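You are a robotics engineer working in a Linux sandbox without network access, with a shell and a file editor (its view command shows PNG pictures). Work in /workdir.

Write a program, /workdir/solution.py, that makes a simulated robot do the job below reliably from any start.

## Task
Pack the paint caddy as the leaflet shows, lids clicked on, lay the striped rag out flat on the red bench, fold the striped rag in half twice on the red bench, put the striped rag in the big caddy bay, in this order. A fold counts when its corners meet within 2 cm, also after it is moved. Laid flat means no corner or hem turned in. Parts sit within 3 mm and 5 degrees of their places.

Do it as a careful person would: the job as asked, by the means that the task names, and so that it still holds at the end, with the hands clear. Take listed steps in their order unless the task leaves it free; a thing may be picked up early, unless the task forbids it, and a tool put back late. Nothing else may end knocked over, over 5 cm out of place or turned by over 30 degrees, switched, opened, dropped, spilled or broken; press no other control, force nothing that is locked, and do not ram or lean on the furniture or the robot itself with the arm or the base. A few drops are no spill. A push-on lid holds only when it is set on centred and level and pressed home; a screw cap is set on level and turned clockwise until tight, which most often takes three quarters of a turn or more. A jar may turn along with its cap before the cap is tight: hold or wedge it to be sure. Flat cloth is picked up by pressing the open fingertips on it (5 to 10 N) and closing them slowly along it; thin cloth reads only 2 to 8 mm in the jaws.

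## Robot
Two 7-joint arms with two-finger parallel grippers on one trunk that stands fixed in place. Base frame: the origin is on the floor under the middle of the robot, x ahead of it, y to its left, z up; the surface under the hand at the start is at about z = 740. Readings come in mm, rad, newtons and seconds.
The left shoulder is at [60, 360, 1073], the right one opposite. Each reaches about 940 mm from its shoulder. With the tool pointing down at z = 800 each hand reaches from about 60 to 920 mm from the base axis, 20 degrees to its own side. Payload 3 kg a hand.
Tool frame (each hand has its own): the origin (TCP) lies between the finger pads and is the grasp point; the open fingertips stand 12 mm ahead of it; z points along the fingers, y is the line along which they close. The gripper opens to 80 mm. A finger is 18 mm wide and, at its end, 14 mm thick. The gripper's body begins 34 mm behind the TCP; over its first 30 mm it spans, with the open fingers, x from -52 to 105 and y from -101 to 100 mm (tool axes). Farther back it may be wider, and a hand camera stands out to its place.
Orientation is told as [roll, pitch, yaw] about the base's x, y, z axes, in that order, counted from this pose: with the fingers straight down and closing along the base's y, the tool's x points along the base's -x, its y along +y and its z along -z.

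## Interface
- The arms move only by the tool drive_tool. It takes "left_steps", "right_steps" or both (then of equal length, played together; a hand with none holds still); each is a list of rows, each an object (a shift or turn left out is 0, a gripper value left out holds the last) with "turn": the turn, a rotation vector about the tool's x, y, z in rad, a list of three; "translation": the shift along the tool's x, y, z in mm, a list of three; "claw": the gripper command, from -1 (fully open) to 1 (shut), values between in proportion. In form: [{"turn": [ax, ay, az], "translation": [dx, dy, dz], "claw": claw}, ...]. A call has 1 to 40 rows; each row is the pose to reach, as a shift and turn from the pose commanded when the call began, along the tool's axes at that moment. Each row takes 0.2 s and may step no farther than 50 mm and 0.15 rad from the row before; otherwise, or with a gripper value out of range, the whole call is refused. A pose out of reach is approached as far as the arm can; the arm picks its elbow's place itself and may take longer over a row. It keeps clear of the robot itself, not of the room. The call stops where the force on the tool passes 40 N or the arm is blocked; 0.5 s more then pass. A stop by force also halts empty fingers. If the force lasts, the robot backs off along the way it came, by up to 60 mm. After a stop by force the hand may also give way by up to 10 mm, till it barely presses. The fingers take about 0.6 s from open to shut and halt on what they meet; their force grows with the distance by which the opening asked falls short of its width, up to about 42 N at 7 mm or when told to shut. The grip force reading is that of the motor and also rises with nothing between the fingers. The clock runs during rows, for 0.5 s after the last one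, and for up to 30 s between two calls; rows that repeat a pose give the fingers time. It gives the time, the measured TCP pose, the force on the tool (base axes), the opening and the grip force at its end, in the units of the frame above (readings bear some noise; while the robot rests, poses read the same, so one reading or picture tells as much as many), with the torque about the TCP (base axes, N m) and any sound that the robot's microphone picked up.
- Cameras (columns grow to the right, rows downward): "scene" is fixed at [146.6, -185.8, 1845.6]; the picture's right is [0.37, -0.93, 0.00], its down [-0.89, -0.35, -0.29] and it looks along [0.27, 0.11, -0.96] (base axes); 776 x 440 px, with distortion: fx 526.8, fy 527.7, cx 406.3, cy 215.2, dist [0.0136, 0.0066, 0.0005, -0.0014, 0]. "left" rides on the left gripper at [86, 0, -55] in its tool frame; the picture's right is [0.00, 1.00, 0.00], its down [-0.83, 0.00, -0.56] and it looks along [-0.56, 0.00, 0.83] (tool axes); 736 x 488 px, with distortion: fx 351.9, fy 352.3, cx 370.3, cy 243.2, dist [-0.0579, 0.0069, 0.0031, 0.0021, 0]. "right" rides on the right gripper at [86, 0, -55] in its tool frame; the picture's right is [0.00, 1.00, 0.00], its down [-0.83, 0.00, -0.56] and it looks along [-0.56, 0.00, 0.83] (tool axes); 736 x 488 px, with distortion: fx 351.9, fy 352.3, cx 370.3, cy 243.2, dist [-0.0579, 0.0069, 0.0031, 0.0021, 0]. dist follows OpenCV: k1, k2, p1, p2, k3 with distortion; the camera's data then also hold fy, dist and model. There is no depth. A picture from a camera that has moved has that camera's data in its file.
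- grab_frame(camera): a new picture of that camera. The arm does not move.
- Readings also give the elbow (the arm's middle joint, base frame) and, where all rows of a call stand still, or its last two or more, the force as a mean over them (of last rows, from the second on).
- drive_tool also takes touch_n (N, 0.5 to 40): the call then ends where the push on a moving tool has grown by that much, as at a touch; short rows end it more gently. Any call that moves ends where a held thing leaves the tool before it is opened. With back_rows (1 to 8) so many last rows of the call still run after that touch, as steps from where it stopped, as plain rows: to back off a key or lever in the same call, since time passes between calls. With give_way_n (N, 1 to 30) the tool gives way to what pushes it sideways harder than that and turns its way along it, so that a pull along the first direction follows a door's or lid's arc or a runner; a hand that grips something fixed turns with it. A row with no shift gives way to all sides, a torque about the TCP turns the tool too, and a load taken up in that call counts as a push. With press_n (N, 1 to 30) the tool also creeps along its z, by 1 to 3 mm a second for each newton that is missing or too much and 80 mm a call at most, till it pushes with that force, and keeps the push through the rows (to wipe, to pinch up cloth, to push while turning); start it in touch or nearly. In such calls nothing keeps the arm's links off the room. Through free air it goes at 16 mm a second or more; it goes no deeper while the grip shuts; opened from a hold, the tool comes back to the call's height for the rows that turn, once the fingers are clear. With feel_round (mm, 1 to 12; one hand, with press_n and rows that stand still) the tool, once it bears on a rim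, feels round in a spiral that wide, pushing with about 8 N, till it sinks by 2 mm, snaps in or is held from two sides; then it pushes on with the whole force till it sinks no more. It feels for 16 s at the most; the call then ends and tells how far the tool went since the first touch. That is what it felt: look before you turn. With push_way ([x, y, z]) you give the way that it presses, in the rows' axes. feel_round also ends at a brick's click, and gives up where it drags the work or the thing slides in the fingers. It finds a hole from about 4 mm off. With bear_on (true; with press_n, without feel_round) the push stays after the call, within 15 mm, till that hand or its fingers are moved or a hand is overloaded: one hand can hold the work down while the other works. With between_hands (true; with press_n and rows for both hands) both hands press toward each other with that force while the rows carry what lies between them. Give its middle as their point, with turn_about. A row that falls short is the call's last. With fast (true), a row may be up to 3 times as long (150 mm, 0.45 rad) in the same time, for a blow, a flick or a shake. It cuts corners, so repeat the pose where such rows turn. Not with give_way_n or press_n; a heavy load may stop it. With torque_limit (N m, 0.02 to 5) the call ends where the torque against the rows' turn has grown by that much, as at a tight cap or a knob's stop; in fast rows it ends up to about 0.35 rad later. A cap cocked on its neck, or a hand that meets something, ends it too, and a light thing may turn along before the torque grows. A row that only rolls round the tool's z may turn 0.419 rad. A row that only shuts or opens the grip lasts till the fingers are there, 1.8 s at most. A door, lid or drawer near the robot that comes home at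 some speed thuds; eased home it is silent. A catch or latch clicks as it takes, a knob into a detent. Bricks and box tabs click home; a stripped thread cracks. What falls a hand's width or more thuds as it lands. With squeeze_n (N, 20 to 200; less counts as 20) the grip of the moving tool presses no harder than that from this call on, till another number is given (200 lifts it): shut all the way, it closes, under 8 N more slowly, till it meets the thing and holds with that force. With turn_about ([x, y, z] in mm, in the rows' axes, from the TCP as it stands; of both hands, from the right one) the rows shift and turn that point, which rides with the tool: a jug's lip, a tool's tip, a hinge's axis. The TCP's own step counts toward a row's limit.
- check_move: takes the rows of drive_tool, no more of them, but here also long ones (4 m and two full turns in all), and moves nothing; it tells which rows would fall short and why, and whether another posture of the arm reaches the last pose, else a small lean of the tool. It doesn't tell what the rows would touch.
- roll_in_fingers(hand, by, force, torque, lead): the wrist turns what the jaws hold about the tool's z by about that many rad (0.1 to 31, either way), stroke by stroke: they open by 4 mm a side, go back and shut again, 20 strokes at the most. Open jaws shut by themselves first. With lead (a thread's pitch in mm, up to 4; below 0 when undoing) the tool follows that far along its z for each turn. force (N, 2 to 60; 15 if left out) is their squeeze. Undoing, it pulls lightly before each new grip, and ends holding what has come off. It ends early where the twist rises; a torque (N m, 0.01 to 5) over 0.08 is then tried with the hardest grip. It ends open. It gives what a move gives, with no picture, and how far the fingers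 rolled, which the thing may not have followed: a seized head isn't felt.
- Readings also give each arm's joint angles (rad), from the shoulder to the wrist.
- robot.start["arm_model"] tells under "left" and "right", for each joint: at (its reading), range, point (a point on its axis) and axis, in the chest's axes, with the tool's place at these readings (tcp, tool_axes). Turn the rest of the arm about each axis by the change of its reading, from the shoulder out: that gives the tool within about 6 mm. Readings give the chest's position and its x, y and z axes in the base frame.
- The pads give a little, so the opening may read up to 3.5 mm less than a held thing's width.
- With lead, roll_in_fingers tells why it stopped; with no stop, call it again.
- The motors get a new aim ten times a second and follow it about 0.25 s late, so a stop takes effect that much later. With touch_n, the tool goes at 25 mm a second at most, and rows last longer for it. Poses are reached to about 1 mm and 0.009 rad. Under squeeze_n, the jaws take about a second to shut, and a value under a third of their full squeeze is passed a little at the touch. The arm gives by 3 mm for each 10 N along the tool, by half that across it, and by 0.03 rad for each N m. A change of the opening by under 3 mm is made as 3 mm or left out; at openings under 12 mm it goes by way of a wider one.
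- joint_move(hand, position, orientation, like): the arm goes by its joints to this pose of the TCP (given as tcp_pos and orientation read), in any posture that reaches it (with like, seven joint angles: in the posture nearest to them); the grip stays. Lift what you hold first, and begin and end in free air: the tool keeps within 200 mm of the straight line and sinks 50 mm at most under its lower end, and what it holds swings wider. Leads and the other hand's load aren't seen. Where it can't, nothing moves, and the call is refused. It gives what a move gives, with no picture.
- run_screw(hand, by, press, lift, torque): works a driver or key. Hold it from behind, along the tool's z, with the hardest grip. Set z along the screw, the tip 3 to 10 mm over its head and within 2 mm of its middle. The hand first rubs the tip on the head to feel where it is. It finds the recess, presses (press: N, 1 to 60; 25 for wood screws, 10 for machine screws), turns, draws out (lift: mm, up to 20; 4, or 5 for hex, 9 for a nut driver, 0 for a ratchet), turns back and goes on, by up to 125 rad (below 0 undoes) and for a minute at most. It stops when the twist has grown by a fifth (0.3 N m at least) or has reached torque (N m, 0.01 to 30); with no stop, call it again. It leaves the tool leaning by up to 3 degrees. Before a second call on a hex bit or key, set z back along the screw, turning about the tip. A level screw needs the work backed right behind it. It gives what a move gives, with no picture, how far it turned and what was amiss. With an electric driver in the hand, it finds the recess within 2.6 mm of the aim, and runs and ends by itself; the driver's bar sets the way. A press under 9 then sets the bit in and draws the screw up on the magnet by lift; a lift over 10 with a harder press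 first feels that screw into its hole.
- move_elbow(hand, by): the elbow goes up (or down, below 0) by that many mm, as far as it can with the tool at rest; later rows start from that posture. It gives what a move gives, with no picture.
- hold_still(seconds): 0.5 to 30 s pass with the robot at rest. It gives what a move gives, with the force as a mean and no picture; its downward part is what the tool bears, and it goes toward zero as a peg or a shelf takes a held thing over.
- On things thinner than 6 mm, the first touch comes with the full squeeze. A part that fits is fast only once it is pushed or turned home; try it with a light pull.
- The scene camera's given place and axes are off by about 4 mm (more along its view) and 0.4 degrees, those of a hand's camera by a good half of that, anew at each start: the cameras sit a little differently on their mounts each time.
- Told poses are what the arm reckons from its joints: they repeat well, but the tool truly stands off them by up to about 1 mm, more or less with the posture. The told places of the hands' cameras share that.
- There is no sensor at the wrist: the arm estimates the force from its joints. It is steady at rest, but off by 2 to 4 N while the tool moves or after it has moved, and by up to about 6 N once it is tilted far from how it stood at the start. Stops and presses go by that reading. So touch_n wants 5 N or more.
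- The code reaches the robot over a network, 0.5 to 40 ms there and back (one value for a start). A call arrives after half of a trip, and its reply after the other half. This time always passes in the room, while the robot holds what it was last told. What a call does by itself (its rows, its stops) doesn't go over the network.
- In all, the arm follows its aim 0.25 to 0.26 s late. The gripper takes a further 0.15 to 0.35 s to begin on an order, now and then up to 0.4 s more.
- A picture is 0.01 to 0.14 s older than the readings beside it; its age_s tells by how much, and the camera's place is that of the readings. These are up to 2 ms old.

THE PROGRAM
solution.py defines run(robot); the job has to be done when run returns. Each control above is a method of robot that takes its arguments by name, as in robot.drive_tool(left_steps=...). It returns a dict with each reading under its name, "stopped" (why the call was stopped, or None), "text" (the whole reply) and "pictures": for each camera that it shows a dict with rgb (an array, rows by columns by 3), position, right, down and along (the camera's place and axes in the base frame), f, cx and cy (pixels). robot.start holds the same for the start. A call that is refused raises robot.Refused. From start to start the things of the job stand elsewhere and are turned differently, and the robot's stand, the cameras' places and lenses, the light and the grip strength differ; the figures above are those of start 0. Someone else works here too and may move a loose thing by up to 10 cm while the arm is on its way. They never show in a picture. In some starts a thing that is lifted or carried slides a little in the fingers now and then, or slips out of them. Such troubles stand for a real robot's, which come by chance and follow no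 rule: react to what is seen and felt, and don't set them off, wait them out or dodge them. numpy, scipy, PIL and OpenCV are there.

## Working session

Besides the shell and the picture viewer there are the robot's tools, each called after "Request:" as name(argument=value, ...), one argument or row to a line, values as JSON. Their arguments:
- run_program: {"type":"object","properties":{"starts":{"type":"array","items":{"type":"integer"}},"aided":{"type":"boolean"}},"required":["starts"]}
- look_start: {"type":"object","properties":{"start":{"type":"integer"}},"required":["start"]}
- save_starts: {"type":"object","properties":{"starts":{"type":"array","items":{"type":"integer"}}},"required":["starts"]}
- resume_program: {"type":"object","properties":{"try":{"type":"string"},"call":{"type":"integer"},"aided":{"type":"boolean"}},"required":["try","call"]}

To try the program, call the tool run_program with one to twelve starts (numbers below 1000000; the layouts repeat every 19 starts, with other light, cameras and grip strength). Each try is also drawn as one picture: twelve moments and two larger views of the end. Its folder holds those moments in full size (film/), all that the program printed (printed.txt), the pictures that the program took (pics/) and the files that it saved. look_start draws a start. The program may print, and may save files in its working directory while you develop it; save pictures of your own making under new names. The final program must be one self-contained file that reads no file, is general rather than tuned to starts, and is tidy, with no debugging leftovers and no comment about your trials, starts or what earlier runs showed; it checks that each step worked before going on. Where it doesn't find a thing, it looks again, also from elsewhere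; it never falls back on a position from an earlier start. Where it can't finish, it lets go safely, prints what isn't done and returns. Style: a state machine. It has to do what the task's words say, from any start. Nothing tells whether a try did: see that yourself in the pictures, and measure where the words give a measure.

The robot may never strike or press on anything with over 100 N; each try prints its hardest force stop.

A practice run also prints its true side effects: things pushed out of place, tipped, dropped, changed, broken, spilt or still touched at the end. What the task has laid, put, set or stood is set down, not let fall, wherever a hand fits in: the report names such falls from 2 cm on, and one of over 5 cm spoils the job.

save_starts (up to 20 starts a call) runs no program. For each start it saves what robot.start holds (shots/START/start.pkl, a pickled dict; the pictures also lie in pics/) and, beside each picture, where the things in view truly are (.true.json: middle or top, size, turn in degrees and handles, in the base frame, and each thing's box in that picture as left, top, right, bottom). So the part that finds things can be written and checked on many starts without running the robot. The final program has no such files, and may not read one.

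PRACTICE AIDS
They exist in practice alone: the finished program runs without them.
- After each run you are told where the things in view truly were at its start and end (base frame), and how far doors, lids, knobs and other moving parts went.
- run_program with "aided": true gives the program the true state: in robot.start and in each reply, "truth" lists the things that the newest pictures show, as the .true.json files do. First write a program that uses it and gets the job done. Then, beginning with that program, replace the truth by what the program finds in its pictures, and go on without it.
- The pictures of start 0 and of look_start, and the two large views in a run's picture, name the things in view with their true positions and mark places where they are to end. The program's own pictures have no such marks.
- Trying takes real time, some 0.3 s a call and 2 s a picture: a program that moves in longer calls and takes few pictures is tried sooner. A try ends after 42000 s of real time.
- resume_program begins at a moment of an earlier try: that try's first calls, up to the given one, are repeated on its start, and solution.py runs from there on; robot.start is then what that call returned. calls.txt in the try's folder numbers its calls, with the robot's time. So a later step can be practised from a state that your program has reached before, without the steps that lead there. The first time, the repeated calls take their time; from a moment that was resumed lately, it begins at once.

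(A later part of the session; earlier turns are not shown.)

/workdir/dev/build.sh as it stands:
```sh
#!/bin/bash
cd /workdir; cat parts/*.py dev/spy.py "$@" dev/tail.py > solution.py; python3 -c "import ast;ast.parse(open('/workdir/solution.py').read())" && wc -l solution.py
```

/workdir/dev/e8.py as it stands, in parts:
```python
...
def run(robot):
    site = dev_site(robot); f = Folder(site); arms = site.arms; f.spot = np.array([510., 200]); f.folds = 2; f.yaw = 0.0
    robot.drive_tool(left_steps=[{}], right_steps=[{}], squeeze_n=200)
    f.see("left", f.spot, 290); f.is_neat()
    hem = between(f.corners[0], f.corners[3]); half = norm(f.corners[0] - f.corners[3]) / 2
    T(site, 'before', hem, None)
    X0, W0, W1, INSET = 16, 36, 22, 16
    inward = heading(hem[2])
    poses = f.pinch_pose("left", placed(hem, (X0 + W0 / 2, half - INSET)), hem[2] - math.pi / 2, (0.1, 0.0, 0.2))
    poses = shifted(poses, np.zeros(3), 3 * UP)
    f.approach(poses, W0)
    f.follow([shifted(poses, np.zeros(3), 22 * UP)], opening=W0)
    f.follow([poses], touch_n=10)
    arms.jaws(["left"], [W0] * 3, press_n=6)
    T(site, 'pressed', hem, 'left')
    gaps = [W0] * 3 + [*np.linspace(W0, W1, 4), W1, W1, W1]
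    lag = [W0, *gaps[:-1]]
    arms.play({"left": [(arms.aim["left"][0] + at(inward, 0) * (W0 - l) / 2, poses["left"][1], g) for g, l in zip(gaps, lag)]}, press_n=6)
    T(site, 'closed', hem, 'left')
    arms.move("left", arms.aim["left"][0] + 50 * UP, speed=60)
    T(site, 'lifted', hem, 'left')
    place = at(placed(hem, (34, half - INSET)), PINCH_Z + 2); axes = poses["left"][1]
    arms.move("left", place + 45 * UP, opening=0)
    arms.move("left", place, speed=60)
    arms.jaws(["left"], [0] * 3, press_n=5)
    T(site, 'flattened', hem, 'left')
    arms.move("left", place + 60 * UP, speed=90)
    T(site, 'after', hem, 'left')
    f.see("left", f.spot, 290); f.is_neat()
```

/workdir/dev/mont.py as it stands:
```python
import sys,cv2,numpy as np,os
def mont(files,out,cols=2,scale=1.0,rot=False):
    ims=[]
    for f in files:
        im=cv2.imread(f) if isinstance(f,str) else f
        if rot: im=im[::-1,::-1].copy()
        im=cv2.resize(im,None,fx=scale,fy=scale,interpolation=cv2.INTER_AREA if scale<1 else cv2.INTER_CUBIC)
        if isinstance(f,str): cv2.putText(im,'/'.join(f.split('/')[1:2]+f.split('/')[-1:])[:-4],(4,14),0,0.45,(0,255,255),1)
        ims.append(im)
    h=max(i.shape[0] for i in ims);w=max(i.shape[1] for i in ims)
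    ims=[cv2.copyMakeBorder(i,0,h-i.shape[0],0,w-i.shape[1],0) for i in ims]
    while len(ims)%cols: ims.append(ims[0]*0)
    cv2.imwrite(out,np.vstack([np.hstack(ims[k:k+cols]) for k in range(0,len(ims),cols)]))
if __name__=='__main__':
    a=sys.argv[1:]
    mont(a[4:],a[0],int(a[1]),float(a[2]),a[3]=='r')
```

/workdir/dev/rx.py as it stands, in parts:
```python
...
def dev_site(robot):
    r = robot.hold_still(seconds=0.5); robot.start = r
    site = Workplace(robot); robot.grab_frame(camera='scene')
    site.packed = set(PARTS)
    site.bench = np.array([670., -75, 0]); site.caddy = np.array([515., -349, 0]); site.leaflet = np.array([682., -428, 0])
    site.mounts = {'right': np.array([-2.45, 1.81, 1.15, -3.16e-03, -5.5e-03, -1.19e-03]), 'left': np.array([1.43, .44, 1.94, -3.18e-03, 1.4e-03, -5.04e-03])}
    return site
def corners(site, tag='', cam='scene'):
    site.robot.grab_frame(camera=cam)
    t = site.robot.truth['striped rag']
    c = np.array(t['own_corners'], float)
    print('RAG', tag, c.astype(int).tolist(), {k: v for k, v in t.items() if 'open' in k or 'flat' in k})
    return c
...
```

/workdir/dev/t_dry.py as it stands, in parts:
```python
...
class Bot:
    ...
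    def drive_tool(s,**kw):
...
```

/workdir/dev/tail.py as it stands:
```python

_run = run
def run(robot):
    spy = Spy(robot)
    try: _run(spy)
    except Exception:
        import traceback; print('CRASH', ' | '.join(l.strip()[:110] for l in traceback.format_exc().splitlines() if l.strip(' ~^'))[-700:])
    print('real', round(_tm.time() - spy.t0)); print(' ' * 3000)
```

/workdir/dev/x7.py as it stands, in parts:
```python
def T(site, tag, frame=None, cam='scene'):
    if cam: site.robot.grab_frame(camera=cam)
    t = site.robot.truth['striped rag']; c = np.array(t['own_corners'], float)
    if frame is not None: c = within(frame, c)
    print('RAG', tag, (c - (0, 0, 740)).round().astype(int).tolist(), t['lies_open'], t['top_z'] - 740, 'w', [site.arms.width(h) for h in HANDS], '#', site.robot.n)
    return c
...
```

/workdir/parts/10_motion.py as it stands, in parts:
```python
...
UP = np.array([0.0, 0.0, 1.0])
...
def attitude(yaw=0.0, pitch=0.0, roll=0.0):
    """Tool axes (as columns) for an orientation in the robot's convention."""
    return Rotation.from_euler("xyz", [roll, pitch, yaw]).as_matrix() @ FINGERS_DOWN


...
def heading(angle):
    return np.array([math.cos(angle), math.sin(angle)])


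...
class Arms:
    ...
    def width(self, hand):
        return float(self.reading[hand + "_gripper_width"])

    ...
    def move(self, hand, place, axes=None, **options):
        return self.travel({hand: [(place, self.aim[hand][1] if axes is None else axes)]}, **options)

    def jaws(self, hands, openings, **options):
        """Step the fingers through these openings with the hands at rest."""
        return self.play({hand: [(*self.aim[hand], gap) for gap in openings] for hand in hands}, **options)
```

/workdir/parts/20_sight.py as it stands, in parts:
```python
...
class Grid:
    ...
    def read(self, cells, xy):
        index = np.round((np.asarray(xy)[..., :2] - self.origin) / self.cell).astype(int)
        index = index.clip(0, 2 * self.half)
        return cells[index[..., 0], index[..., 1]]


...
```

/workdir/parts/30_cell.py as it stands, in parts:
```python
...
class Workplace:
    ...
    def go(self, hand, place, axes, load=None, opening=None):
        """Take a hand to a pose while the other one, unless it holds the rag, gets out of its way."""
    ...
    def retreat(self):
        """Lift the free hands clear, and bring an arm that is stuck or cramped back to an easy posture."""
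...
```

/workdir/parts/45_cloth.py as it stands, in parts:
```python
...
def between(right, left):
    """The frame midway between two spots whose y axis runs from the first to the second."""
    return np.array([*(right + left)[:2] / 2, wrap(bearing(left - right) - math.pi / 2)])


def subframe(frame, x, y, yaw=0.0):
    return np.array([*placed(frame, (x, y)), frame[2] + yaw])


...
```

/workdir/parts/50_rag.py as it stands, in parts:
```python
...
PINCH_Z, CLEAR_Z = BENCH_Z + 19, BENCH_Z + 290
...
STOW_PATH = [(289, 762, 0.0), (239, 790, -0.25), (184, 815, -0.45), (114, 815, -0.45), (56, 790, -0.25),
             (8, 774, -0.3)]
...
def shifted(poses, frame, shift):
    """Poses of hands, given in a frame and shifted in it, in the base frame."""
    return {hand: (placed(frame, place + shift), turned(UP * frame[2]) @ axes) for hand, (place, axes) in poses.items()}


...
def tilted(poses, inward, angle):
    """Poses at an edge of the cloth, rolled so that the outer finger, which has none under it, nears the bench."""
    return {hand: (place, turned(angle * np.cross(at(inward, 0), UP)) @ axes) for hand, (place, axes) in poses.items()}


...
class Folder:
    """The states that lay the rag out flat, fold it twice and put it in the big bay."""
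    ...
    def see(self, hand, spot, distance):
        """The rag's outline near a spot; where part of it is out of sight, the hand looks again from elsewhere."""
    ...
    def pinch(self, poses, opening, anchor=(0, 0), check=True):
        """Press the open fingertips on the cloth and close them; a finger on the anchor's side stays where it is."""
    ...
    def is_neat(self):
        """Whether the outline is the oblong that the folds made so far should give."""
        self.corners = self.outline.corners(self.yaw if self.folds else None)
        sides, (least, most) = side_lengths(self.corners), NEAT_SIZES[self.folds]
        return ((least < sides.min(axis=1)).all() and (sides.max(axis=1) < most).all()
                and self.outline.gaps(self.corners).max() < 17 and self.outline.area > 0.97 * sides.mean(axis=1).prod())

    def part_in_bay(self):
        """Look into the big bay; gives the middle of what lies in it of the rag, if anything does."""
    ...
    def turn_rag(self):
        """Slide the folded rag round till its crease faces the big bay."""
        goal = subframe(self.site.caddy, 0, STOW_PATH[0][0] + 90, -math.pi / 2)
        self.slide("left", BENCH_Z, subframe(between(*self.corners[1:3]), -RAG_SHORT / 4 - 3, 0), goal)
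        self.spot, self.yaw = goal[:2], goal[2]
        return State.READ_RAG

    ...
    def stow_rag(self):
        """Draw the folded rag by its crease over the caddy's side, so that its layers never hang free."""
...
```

```bash
cd /workdir/dev; cat > e9.py <<'E'
def run(robot):
    global PINCH_FORCE
    site = dev_site(robot); f = Folder(site); arms = site.arms; f.spot = np.array([618., 201]); f.folds = 2; f.yaw = -1.3
    robot.drive_tool(left_steps=[{}], right_steps=[{}], squeeze_n=200)
    f.see("left", f.spot, 290); f.is_neat(); site.retreat()
    frame = subframe(between(f.corners[1], f.corners[2]), 0, 0, math.pi / 2)
    for hold, opening, tilt, x, PINCH_FORCE, lean in VARIANTS:
        T(site, f'before {hold} {opening} {tilt} {x} {PINCH_FORCE} {lean}', frame, None)
        inward = heading(frame[2] + math.pi / 2)
        poses = shifted({"right": (np.zeros(3), attitude(0, lean))}, frame, (x - 12 * math.sin(lean) * -1, hold - opening / 2, PINCH_Z + 3))
        site.go("right", poses["right"][0] + 40 * UP, poses["right"][1], opening=opening)
        f.pinch(tilted(poses, inward, tilt), opening, inward, check=False); site.busy = []
        T(site, 'closed', frame, 'right')
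        arms.move("right", arms.aim["right"][0] + 15 * UP, speed=60)
        T(site, 'lifted', frame, None)
        if arms.width("right") > 0.7:
            arms.move("right", arms.aim["right"][0] - 8 * UP, speed=60)
            arms.jaws(["right"], [24]); arms.move("right", arms.aim["right"][0] + 40 * UP)
            T(site, 'gone', frame, 'right')
VARIANTS = ((18, 28, .06, 0, 20, 0), (12, 22, .14, 0, 8, 0), (18, 28, .08, 0, 10, 0.4), (18, 28, .11, -85, 8, 0), (18, 28, .11, -45, 8, 0), (18, 28, .11, 0, 8, 0))
E
./build.sh dev/e6.py dev/site.py.txt dev/x7.py dev/e9.py; sed -n 565,575p ../runs/036_start91/calls.txt; grep -n "#1[2-7] " ../runs/036_start91/printed.txt | cut -c1-100; tail -2 ../runs/036_start91/calls.txt
```

```text
2622 solution.py
565 835.5 s drive_tool
566 837.2 s drive_tool
567 841.4 s drive_tool
568 841.5 s grab_frame
569 843.3 s drive_tool
570 843.4 s grab_frame
571 847.7 s drive_tool
572 849.6 s drive_tool
573 851.0 s drive_tool
574 852.1 s drive_tool
575 852.2 s grab_frame
14:  #12 t=835.5 r=14.7 L17 [616.2, 180.2, 756.2] o[0.0, 0.0, -1.571] F[-4.0, -1.9, 4.5] w79.4 {'pre
15:  #13 t=837.2 r=3.3 L6 [615.1, 180.7, 823.2] o[0.0, 0.0, -1.567] F[0.0, -0.7, -1.4] w79.4  
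16:  #14 t=841.4 r=2.9 L14 [694.3, 180.1, 937.2] o[-0.002, 0.501, 0.0] F[-0.5, -1.1, -0.7] w79.4  
17:  #15 pic left
18:  #16 t=843.3 r=1.1 L6 [678.0, 242.6, 936.2] o[0.0, 0.501, 0.601] F[0.3, -3.1, -0.7] w79.4  
19:  #17 pic left
623 916.5 s drive_tool
624 916.5 s grab_frame
```

```bash
cd /workdir/dev; python3 - <<'E'
s=open('e9.py').read()
s=s.replace("np.array([618., 201]); f.folds = 2; f.yaw = -1.3","np.array([510., 200]); f.folds = 2; f.yaw = 0.0").replace('''    f.see("left", f.spot, 290); f.is_neat(); site.retreat()
''','''    f.see("left", f.spot, 290); f.is_neat(); f.turn_rag()
    f.see("left", f.spot, 290); f.is_neat(); site.retreat()
''')
open('e9.py','w').write(s)
E
./build.sh dev/e6.py dev/site.py.txt dev/x7.py dev/e9.py
```

```text
2623 solution.py
```

Request:
resume_program(
  try="034_start91",
  call=553,
  aided=true,
)

```text
start 91: the program ran to its end; ended at 863 s after 34 calls; force stops 0; side effects: none; picture: runs/037_start91/film.png
truly, at the start (base frame, mm): green sample pot middle [600.0, 513.0, 771.0], turned 169.0 degrees; blue sample pot middle [857.0, 444.0, 771.0], turned 175.0 degrees; yellow sample pot middle [487.0, 220.0, 771.0], turned 29.0 degrees; orange sample pot middle [804.0, 340.0, 771.0], turned -88.0 degrees; sash brush middle [544.0, 30.0, 748.0], turned -99.0 degrees; green pot lid middle [640.0, 424.0, 747.0], turned 7.0 degrees; blue pot lid middle [528.0, 128.0, 747.0], turned -65.0 degrees; yellow pot lid middle [469.0, 567.0, 747.0], turned 144.0 degrees; orange pot lid middle [542.0, 321.0, 747.0], turned -140.0 degrees; striped rag middle [731.0, 196.0, 756.0], its own corners [[611.0, 206.0, 741.0], [693.0, 259.0, 742.0], [886.0, 237.0, 741.0], [778.0, 119.0, 777.0]], 23% lying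 open; red bench top [770.0, 75.0, 740.0], turned -90.0 degrees; big caddy bay top [615.0, -131.0, 746.0], turned -90.0 degrees; paint caddy middle [615.0, -200.0, 758.0], turned -90.0 degrees; leaflet middle [935.0, -250.0, 873.0], turned -86.0 degrees
truly, at the end (base frame, mm): green sample pot middle [514.0, -274.0, 777.0], turned 150.0 degrees; yellow sample pot middle [650.0, -274.0, 777.0], turned 29.0 degrees; orange sample pot middle [717.0, -274.0, 777.0], turned -95.0 degrees; sash brush middle [615.0, -337.0, 768.0], turned -91.0 degrees; green pot lid middle [514.0, -274.0, 806.0], turned 6.0 degrees; blue pot lid middle [580.0, -273.0, 806.0], turned -69.0 degrees; yellow pot lid middle [650.0, -274.0, 806.0], turned 144.0 degrees; orange pot lid middle [717.0, -274.0, 806.0], turned -137.0 degrees; striped rag middle [619.0, 194.0, 744.0], its own corners [[709.0, 281.0, 746.0], [697.0, 294.0, 742.0], [705.0, 285.0, 741.0], [703.0, 275.0, 761.0]], 27% lying open; red bench top [770.0, 75.0, 740.0], turned -90.0 degrees; big caddy bay top [615.0, -130.0, 746.0], turned -90.0 degrees; paint caddy middle [615.0, -199.0, 758.0], turned -90.0 degrees
```

```bash
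cd /workdir; cat > dev/fz.py <<'E'
import sys,glob,cv2,numpy as np
ims=[]
for p in sorted(glob.glob(f'/workdir/runs/{sys.argv[1]}/pics/*_{sys.argv[2]}.png'),key=lambda p:int(p.split('/')[-1].split('_')[0]))[-int(sys.argv[3]):]:
    im=cv2.resize(cv2.imread(p)[150:460,215:525],None,fx=1.0,fy=1.0); cv2.putText(im,p.split('/')[-1],(3,15),0,0.5,(0,255,255),1); ims.append(im)
ims+= [ims[0]*0]*(-len(ims)%6)
cv2.imwrite('/workdir/view/a.png',np.vstack([np.hstack(ims[i:i+6]) for i in range(0,len(ims),6)]))
E
grep -E "^(RAG|QUAD|TRUE|CRASH)|press" runs/037_start91/printed.txt | cut -c1-170; python3 dev/fz.py 037_start91 right 12
```

```text
QUAD 2 True [[149.0, 153.0], [226.0, 218.0]] [0.0, 4.0, 2.0, 8.0] 0.999
TRUE 2 [[446, 311, 746], [432, 304, 742], [443, 309, 741], [448, 304, 761]] xy 16 3d 25 0.26 761.0
  #11 t=830.4 r=2.1 L3 [505.0, 195.8, 760.2] o[0.0, 0.0, -0.042] F[0.2, -0.7, 1.4] w79.4 {'press_n': 6} 
  #12 t=834.3 r=14.0 L17 [615.4, 180.0, 756.1] o[0.003, 0.001, -1.575] F[-3.2, -0.2, 6.3] w79.4 {'press_n': 6} 
QUAD 2 True [[149.0, 157.0], [225.0, 219.0]] [1.0, 5.0, 2.0, 8.0] 0.998
TRUE 2 [[707, 284, 746], [696, 298, 742], [703, 289, 741], [702, 279, 761]] xy 20 3d 28 0.27 762.0
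RAG before 18 28 0.06 0 20 0 [[113, 141, 6], [105, 157, 2], [110, 147, 1], [107, 137, 21]] 0.27 22.0 w [79.4, 0.0] # 15
  #19 t=847.9 r=3.5 R3 [630.9, 124.8, 754.4] o[0.063, -0.009, 0.23] F[-1.0, -3.2, 11.5] w27.7 {'press_n': 20} 
  #20 t=851.1 r=10.4 R11 [631.5, 134.7, 755.1] o[0.058, -0.004, 0.239] F[-0.1, -6.7, 20.1] w4.6 {'press_n': 20} 
RAG closed [[115, 142, 6], [106, 157, 2], [112, 146, 1], [108, 137, 21]] 0.26 24.0 w [79.4, 4.6] # 23
RAG lifted [[115, 141, 6], [106, 157, 2], [112, 146, 1], [108, 137, 21]] 0.27 24.0 w [79.4, 0.0] # 24
RAG before 12 22 0.14 0 8 0 [[115, 141, 6], [106, 157, 2], [112, 146, 1], [108, 137, 21]] 0.27 24.0 w [79.4, 0.0] # 24
  #28 t=857.7 r=3.4 R3 [629.0, 122.6, 755.7] o[0.14, 0.0, 0.234] F[-0.4, -1.1, 2.4] w22.0 {'press_n': 8} 
  #29 t=860.7 r=9.6 R10 [628.2, 131.1, 755.2] o[0.143, -0.002, 0.232] F[1.3, -1.9, 7.7] w0.0 {'press_n': 8} 
RAG closed [[114, 138, 6], [105, 153, 2], [111, 142, 1], [107, 133, 21]] 0.26 23.0 w [79.4, 0.0] # 32
RAG lifted [[114, 138, 6], [105, 153, 2], [111, 142, 1], [107, 133, 21]] 0.27 22.0 w [79.4, 0.0] # 33
RAG before 18 28 0.08 0 10 0.4 [[114, 138, 6], [105, 153, 2], [111, 142, 1], [107, 133, 21]] 0.27 22.0 w [79.4, 0.0] # 33
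CRASH Traceback (most recent call last): | File "solution.py", line 2620, in run | try: _run(spy) | File "solution.py", line 2606, in run | site.go("right", poses["right"
```

View /workdir/view/a.png

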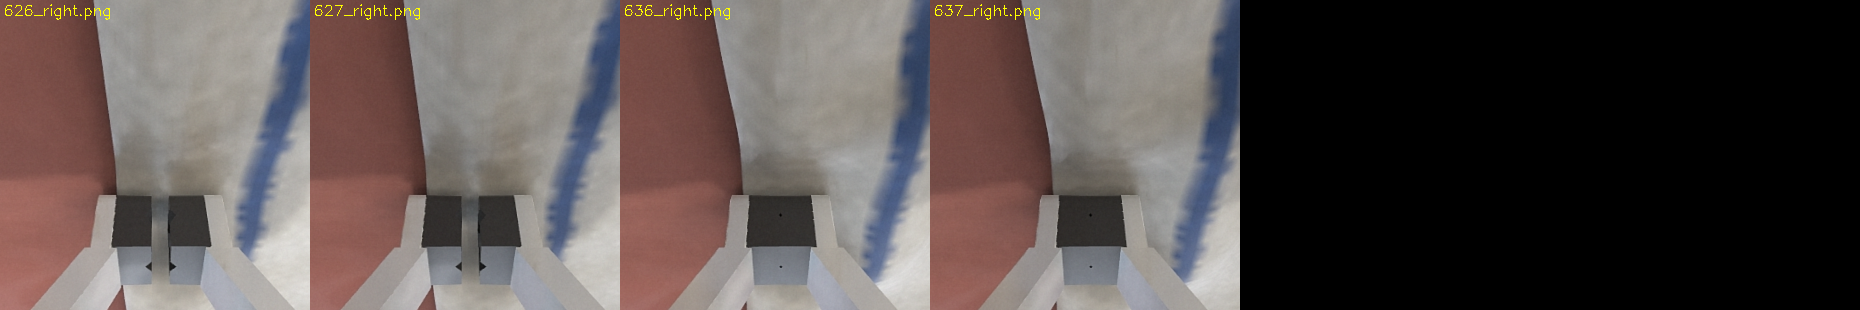

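```bash
cd /workdir/dev; sed -i 's/^VARIANTS.*/VARIANTS = ((18, 28, .08, 0, 10, -0.35), (18, 28, .11, -92, 8, 0), (18, 28, .11, -60, 8, 0), (18, 28, .11, -30, 8, 0), (18, 28, .11, 0, 8, 0))/' e9.py; ./build.sh dev/e6.py dev/site.py.txt dev/x7.py dev/e9.py
```

```text
2623 solution.py
```

Request:
resume_program(
  try="034_start91",
  call=553,
  aided=true,
)

```text
start 91: the program ran to its end; ended at 863 s after 33 calls; force stops 0; side effects: none; picture: runs/038_start91/film.png
truly, at the start (base frame, mm): green sample pot middle [600.0, 513.0, 771.0], turned 169.0 degrees; blue sample pot middle [857.0, 444.0, 771.0], turned 175.0 degrees; yellow sample pot middle [487.0, 220.0, 771.0], turned 29.0 degrees; orange sample pot middle [804.0, 340.0, 771.0], turned -88.0 degrees; sash brush middle [544.0, 30.0, 748.0], turned -99.0 degrees; green pot lid middle [640.0, 424.0, 747.0], turned 7.0 degrees; blue pot lid middle [528.0, 128.0, 747.0], turned -65.0 degrees; yellow pot lid middle [469.0, 567.0, 747.0], turned 144.0 degrees; orange pot lid middle [542.0, 321.0, 747.0], turned -140.0 degrees; striped rag middle [731.0, 196.0, 756.0], its own corners [[611.0, 206.0, 741.0], [693.0, 259.0, 742.0], [886.0, 237.0, 741.0], [778.0, 119.0, 777.0]], 23% lying open; red bench top [770.0, 75.0, 740.0], turned -90.0 degrees; big caddy bay top [615.0, -131.0, 746.0], turned -90.0 degrees; paint caddy middle [615.0, -200.0, 758.0], turned -90.0 degrees; leaflet middle [935.0, -250.0, 873.0], turned -86.0 degrees
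truly, at the end (base frame, mm): green sample pot middle [514.0, -274.0, 777.0], turned 150.0 degrees; yellow sample pot middle [650.0, -274.0, 777.0], turned 29.0 degrees; orange sample pot middle [717.0, -274.0, 777.0], turned -95.0 degrees; sash brush middle [615.0, -337.0, 768.0], turned -91.0 degrees; green pot lid middle [514.0, -274.0, 806.0], turned 6.0 degrees; blue pot lid middle [580.0, -273.0, 806.0], turned -69.0 degrees; yellow pot lid middle [650.0, -274.0, 806.0], turned 144.0 degrees; orange pot lid middle [717.0, -274.0, 806.0], turned -137.0 degrees; striped rag middle [619.0, 198.0, 744.0], its own corners [[707.0, 286.0, 746.0], [695.0, 300.0, 742.0], [702.0, 291.0, 741.0], [702.0, 281.0, 760.0]], 27% lying open; red bench top [770.0, 75.0, 740.0], turned -90.0 degrees; big caddy bay top [615.0, -130.0, 746.0], turned -90.0 degrees; paint caddy middle [615.0, -199.0, 758.0], turned -90.0 degrees
```

```bash
cd /workdir; grep -E "^(RAG|QUAD|TRUE|CRASH)" runs/038_start91/printed.txt | cut -c1-170; python3 dev/fz.py 038_start91 right 18
```

```text
QUAD 2 True [[149.0, 153.0], [226.0, 218.0]] [0.0, 4.0, 2.0, 8.0] 0.999
TRUE 2 [[446, 311, 746], [432, 304, 742], [443, 309, 741], [448, 304, 761]] xy 16 3d 25 0.26 761.0
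QUAD 2 True [[149.0, 156.0], [225.0, 219.0]] [1.0, 5.0, 1.0, 9.0] 0.998
TRUE 2 [[708, 285, 746], [695, 300, 742], [703, 291, 741], [702, 281, 760]] xy 20 3d 27 0.27 762.0
RAG before 18 28 0.08 0 10 -0.35 [[114, 140, 6], [105, 157, 2], [110, 147, 1], [107, 137, 20]] 0.27 22.0 w [79.4, 0.0] # 15
RAG closed [[115, 141, 6], [106, 157, 2], [111, 147, 1], [108, 138, 21]] 0.26 22.0 w [79.4, 0.0] # 23
RAG lifted [[115, 140, 6], [106, 157, 2], [111, 147, 1], [108, 137, 20]] 0.27 22.0 w [79.4, 0.0] # 24
RAG before 18 28 0.11 -92 8 0 [[115, 140, 6], [106, 157, 2], [111, 147, 1], [108, 137, 20]] 0.27 22.0 w [79.4, 0.0] # 24
RAG closed [[113, 141, 6], [105, 157, 2], [110, 147, 1], [107, 137, 20]] 0.26 22.0 w [79.4, 0.0] # 32
CRASH Traceback (most recent call last): | File "solution.py", line 2620, in run | try: _run(spy) | File "solution.py", line 2609, in run | arms.move("right", arms.aim["r
```

View /workdir/view/a.png

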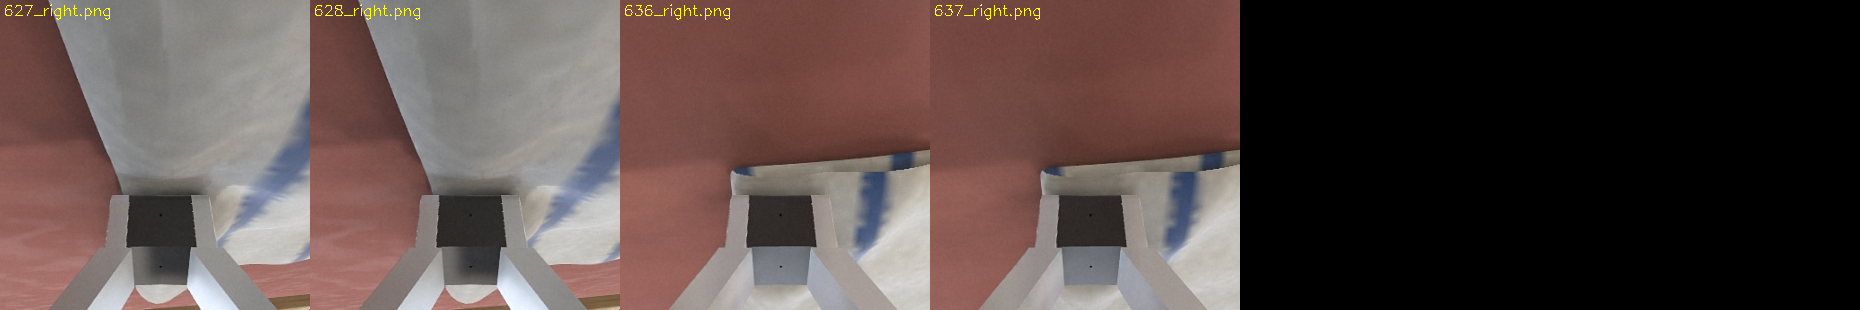

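```bash
cd /workdir/dev; cat > e10.py <<'E'
def run(robot):
    global STOW_HOLD, STOW_OPENING, STOW_TILT, PINCH_FORCE
    site = dev_site(robot); f = Folder(site); arms = site.arms; f.spot = np.array([510., 200]); f.folds = 2; f.yaw = 0.0
    robot.drive_tool(left_steps=[{}], right_steps=[{}], squeeze_n=200)
    f.see("left", f.spot, 290); f.is_neat()
    for _ in range(2):
        f.turn_rag(); f.see("left", f.spot, 290); f.is_neat()
    site.retreat()
    STOW_HOLD, STOW_OPENING, STOW_TILT, PINCH_FORCE = VARIANT
    STOW_PATH[-1] = (STOW_HOLD / 2, 774, -0.3); STOW_PATH[-2] = (STOW_HOLD / 2 + 47, 790, -0.25)
    fr = subframe(site.caddy, 0, 0, -math.pi / 2)
    T(site, 'staged', fr, None)
    tc = f.take_crease
    def take(frame): tc(frame); T(site, 'pinched', fr, 'right')
    f.take_crease = take
    print(f.stow_rag())
    T(site, 'bay', fr, 'right')
    f.part_in_bay(); f.yaw = site.caddy[2] - math.pi / 2; f.is_neat()
VARIANT = 40, 50, .06, 8
E
./build.sh dev/e6.py dev/site.py.txt dev/x7.py dev/e10.py
```

```text
2621 solution.py
```

Request:
resume_program(
  try="034_start91",
  call=553,
  aided=true,
)

```text
start 91: the program ran to its end; ended at 877 s after 39 calls; force stops 0; side effects: none; picture: runs/039_start91/film.png
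truly, at the start (base frame, mm): green sample pot middle [600.0, 513.0, 771.0], turned 169.0 degrees; blue sample pot middle [857.0, 444.0, 771.0], turned 175.0 degrees; yellow sample pot middle [487.0, 220.0, 771.0], turned 29.0 degrees; orange sample pot middle [804.0, 340.0, 771.0], turned -88.0 degrees; sash brush middle [544.0, 30.0, 748.0], turned -99.0 degrees; green pot lid middle [640.0, 424.0, 747.0], turned 7.0 degrees; blue pot lid middle [528.0, 128.0, 747.0], turned -65.0 degrees; yellow pot lid middle [469.0, 567.0, 747.0], turned 144.0 degrees; orange pot lid middle [542.0, 321.0, 747.0], turned -140.0 degrees; striped rag middle [731.0, 196.0, 756.0], its own corners [[611.0, 206.0, 741.0], [693.0, 259.0, 742.0], [886.0, 237.0, 741.0], [778.0, 119.0, 777.0]], 23% lying open; red bench top [770.0, 75.0, 740.0], turned -90.0 degrees; big caddy bay top [615.0, -131.0, 746.0], turned -90.0 degrees; paint caddy middle [615.0, -200.0, 758.0], turned -90.0 degrees; leaflet middle [935.0, -250.0, 873.0], turned -86.0 degrees
truly, at the end (base frame, mm): green sample pot middle [514.0, -274.0, 777.0], turned 150.0 degrees; blue sample pot middle [580.0, -273.0, 777.0], turned 173.0 degrees; yellow sample pot middle [650.0, -274.0, 777.0], turned 29.0 degrees; orange sample pot middle [717.0, -274.0, 777.0], turned -95.0 degrees; sash brush middle [615.0, -337.0, 768.0], turned -91.0 degrees; green pot lid middle [514.0, -274.0, 806.0], turned 6.0 degrees; blue pot lid middle [580.0, -273.0, 806.0], turned -69.0 degrees; yellow pot lid middle [650.0, -274.0, 806.0], turned 144.0 degrees; orange pot lid middle [717.0, -274.0, 806.0], turned -137.0 degrees; striped rag middle [619.0, -134.0, 751.0], its own corners [[738.0, -90.0, 752.0], [728.0, -68.0,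 749.0], [729.0, -77.0, 747.0], [726.0, -93.0, 765.0]], 26% lying open; red bench top [770.0, 75.0, 740.0], turned -90.0 degrees; big caddy bay top [615.0, -130.0, 746.0], turned -90.0 degrees; paint caddy middle [615.0, -199.0, 758.0], turned -90.0 degrees; leaflet middle [935.0, -250.0, 873.0], turned -86.0 degrees
```

```bash
cd /workdir/dev; sed -i 's/^VARIANT.*/VARIANT = 62, 72, .045, 10/' e10.py; ./build.sh dev/e6.py dev/site.py.txt dev/x7.py dev/e10.py
```

```text
2621 solution.py
```

Request:
resume_program(
  try="034_start91",
  call=553,
  aided=true,
)

```text
start 91: the program ran to its end; ended at 882 s after 39 calls; force stops 0; side effects: none; picture: runs/040_start91/film.png
truly, at the start (base frame, mm): green sample pot middle [600.0, 513.0, 771.0], turned 169.0 degrees; blue sample pot middle [857.0, 444.0, 771.0], turned 175.0 degrees; yellow sample pot middle [487.0, 220.0, 771.0], turned 29.0 degrees; orange sample pot middle [804.0, 340.0, 771.0], turned -88.0 degrees; sash brush middle [544.0, 30.0, 748.0], turned -99.0 degrees; green pot lid middle [640.0, 424.0, 747.0], turned 7.0 degrees; blue pot lid middle [528.0, 128.0, 747.0], turned -65.0 degrees; yellow pot lid middle [469.0, 567.0, 747.0], turned 144.0 degrees; orange pot lid middle [542.0, 321.0, 747.0], turned -140.0 degrees; striped rag middle [731.0, 196.0, 756.0], its own corners [[611.0, 206.0, 741.0], [693.0, 259.0, 742.0], [886.0, 237.0, 741.0], [778.0, 119.0, 777.0]], 23% lying open; red bench top [770.0, 75.0, 740.0], turned -90.0 degrees; big caddy bay top [615.0, -131.0, 746.0], turned -90.0 degrees; paint caddy middle [615.0, -200.0, 758.0], turned -90.0 degrees; leaflet middle [935.0, -250.0, 873.0], turned -86.0 degrees
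truly, at the end (base frame, mm): green sample pot middle [514.0, -274.0, 777.0], turned 150.0 degrees; blue sample pot middle [580.0, -273.0, 777.0], turned 173.0 degrees; yellow sample pot middle [650.0, -274.0, 777.0], turned 29.0 degrees; orange sample pot middle [717.0, -274.0, 777.0], turned -95.0 degrees; sash brush middle [615.0, -337.0, 768.0], turned -91.0 degrees; green pot lid middle [514.0, -274.0, 806.0], turned 6.0 degrees; blue pot lid middle [580.0, -273.0, 806.0], turned -69.0 degrees; yellow pot lid middle [650.0, -274.0, 806.0], turned 144.0 degrees; orange pot lid middle [717.0, -274.0, 806.0], turned -137.0 degrees; striped rag middle [624.0, -140.0, 753.0], its own corners [[738.0, -99.0, 752.0], [733.0, -82.0, 750.0], [739.0, -84.0, 747.0], [729.0, -100.0, 767.0]], 24% lying open; red bench top [770.0, 75.0, 740.0], turned -90.0 degrees; big caddy bay top [615.0, -130.0, 746.0], turned -90.0 degrees; paint caddy middle [615.0, -199.0, 758.0], turned -90.0 degrees; leaflet middle [935.0, -250.0, 873.0], turned -86.0 degrees
```

```bash
cd /workdir; for r in 039 040; do grep -E "^(RAG|QUAD|TRUE|CRASH|State)" runs/${r}_start91/printed.txt | cut -c1-170; done; python3 dev/mont.py view/a.png 3 0.8 r $(ls runs/039_start91/pics/*_right.png | tail -4 | head -4 | sed -n '1p;2p;4p') $(ls runs/040_start91/pics/*_right.png | tail -4 | sed -n '1p;2p;4p')
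```

```text
QUAD 2 True [[149.0, 154.0], [226.0, 218.0]] [0.0, 4.0, 2.0, 8.0] 0.999
TRUE 2 [[446, 311, 746], [432, 304, 742], [443, 309, 741], [448, 304, 761]] xy 16 3d 25 0.26 761.0
QUAD 2 True [[149.0, 157.0], [226.0, 219.0]] [1.0, 5.0, 3.0, 8.0] 0.998
TRUE 2 [[712, 280, 747], [701, 293, 742], [708, 284, 741], [706, 276, 761]] xy 18 3d 26 0.26 762.0
QUAD 2 True [[149.0, 157.0], [225.0, 220.0]] [0.0, 5.0, 2.0, 9.0] 0.998
TRUE 2 [[729, 245, 747], [721, 261, 742], [726, 250, 741], [722, 241, 761]] xy 20 3d 28 0.26 762.0
RAG staged [[-444, 113, 7], [-460, 105, 2], [-449, 110, 1], [-440, 106, 21]] 0.26 22.0 w [79.4, 0.0] # 22
RAG pinched [[-432, 119, 7], [-448, 113, 2], [-437, 117, 1], [-428, 111, 21]] 0.23 26.0 w [79.4, 3.8] # 31
State.CHECK_BAY
RAG bay [[-109, 123, 12], [-131, 113, 9], [-122, 114, 7], [-106, 111, 25]] 0.26 33.0 w [79.4, 19.8] # 37
QUAD 2 True [[146.0, 157.0], [211.0, 226.0]] [2.0, 0.0, 3.0, 14.0] 0.99
TRUE 2 [[738, -90, 752], [728, -68, 749], [729, -77, 747], [726, -93, 765]] xy 25 3d 30 0.26 773.0
QUAD 2 True [[149.0, 153.0], [226.0, 218.0]] [0.0, 4.0, 2.0, 8.0] 0.999
TRUE 2 [[446, 311, 746], [432, 304, 742], [443, 309, 741], [448, 304, 761]] xy 16 3d 25 0.26 761.0
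QUAD 2 True [[150.0, 156.0], [226.0, 218.0]] [1.0, 4.0, 3.0, 8.0] 0.998
TRUE 2 [[709, 283, 746], [698, 297, 742], [705, 288, 741], [704, 279, 761]] xy 19 3d 27 0.27 762.0
QUAD 2 True [[151.0, 155.0], [225.0, 219.0]] [1.0, 6.0, 1.0, 7.0] 0.997
TRUE 2 [[728, 246, 747], [720, 262, 742], [725, 251, 741], [722, 243, 761]] xy 19 3d 27 0.26 762.0
RAG staged [[-445, 112, 7], [-461, 104, 2], [-450, 109, 1], [-442, 106, 21]] 0.26 22.0 w [79.4, 0.0] # 22
RAG pinched [[-443, 114, 7], [-459, 107, 2], [-448, 112, 1], [-440, 107, 21]] 0.21 38.0 w [79.4, 3.8] # 31
State.CHECK_BAY
RAG bay [[-100, 123, 12], [-117, 118, 10], [-115, 124, 7], [-99, 114, 27]] 0.24 47.0 w [79.4, 20.5] # 37
QUAD 2 True [[141.0, 142.0], [214.0, 219.0]] [2.0, 7.0, 1.0, 7.0] 0.989
TRUE 2 [[738, -99, 752], [733, -82, 750], [739, -84, 747], [729, -100, 767]] xy 19 3d 27 0.24 787.0
```

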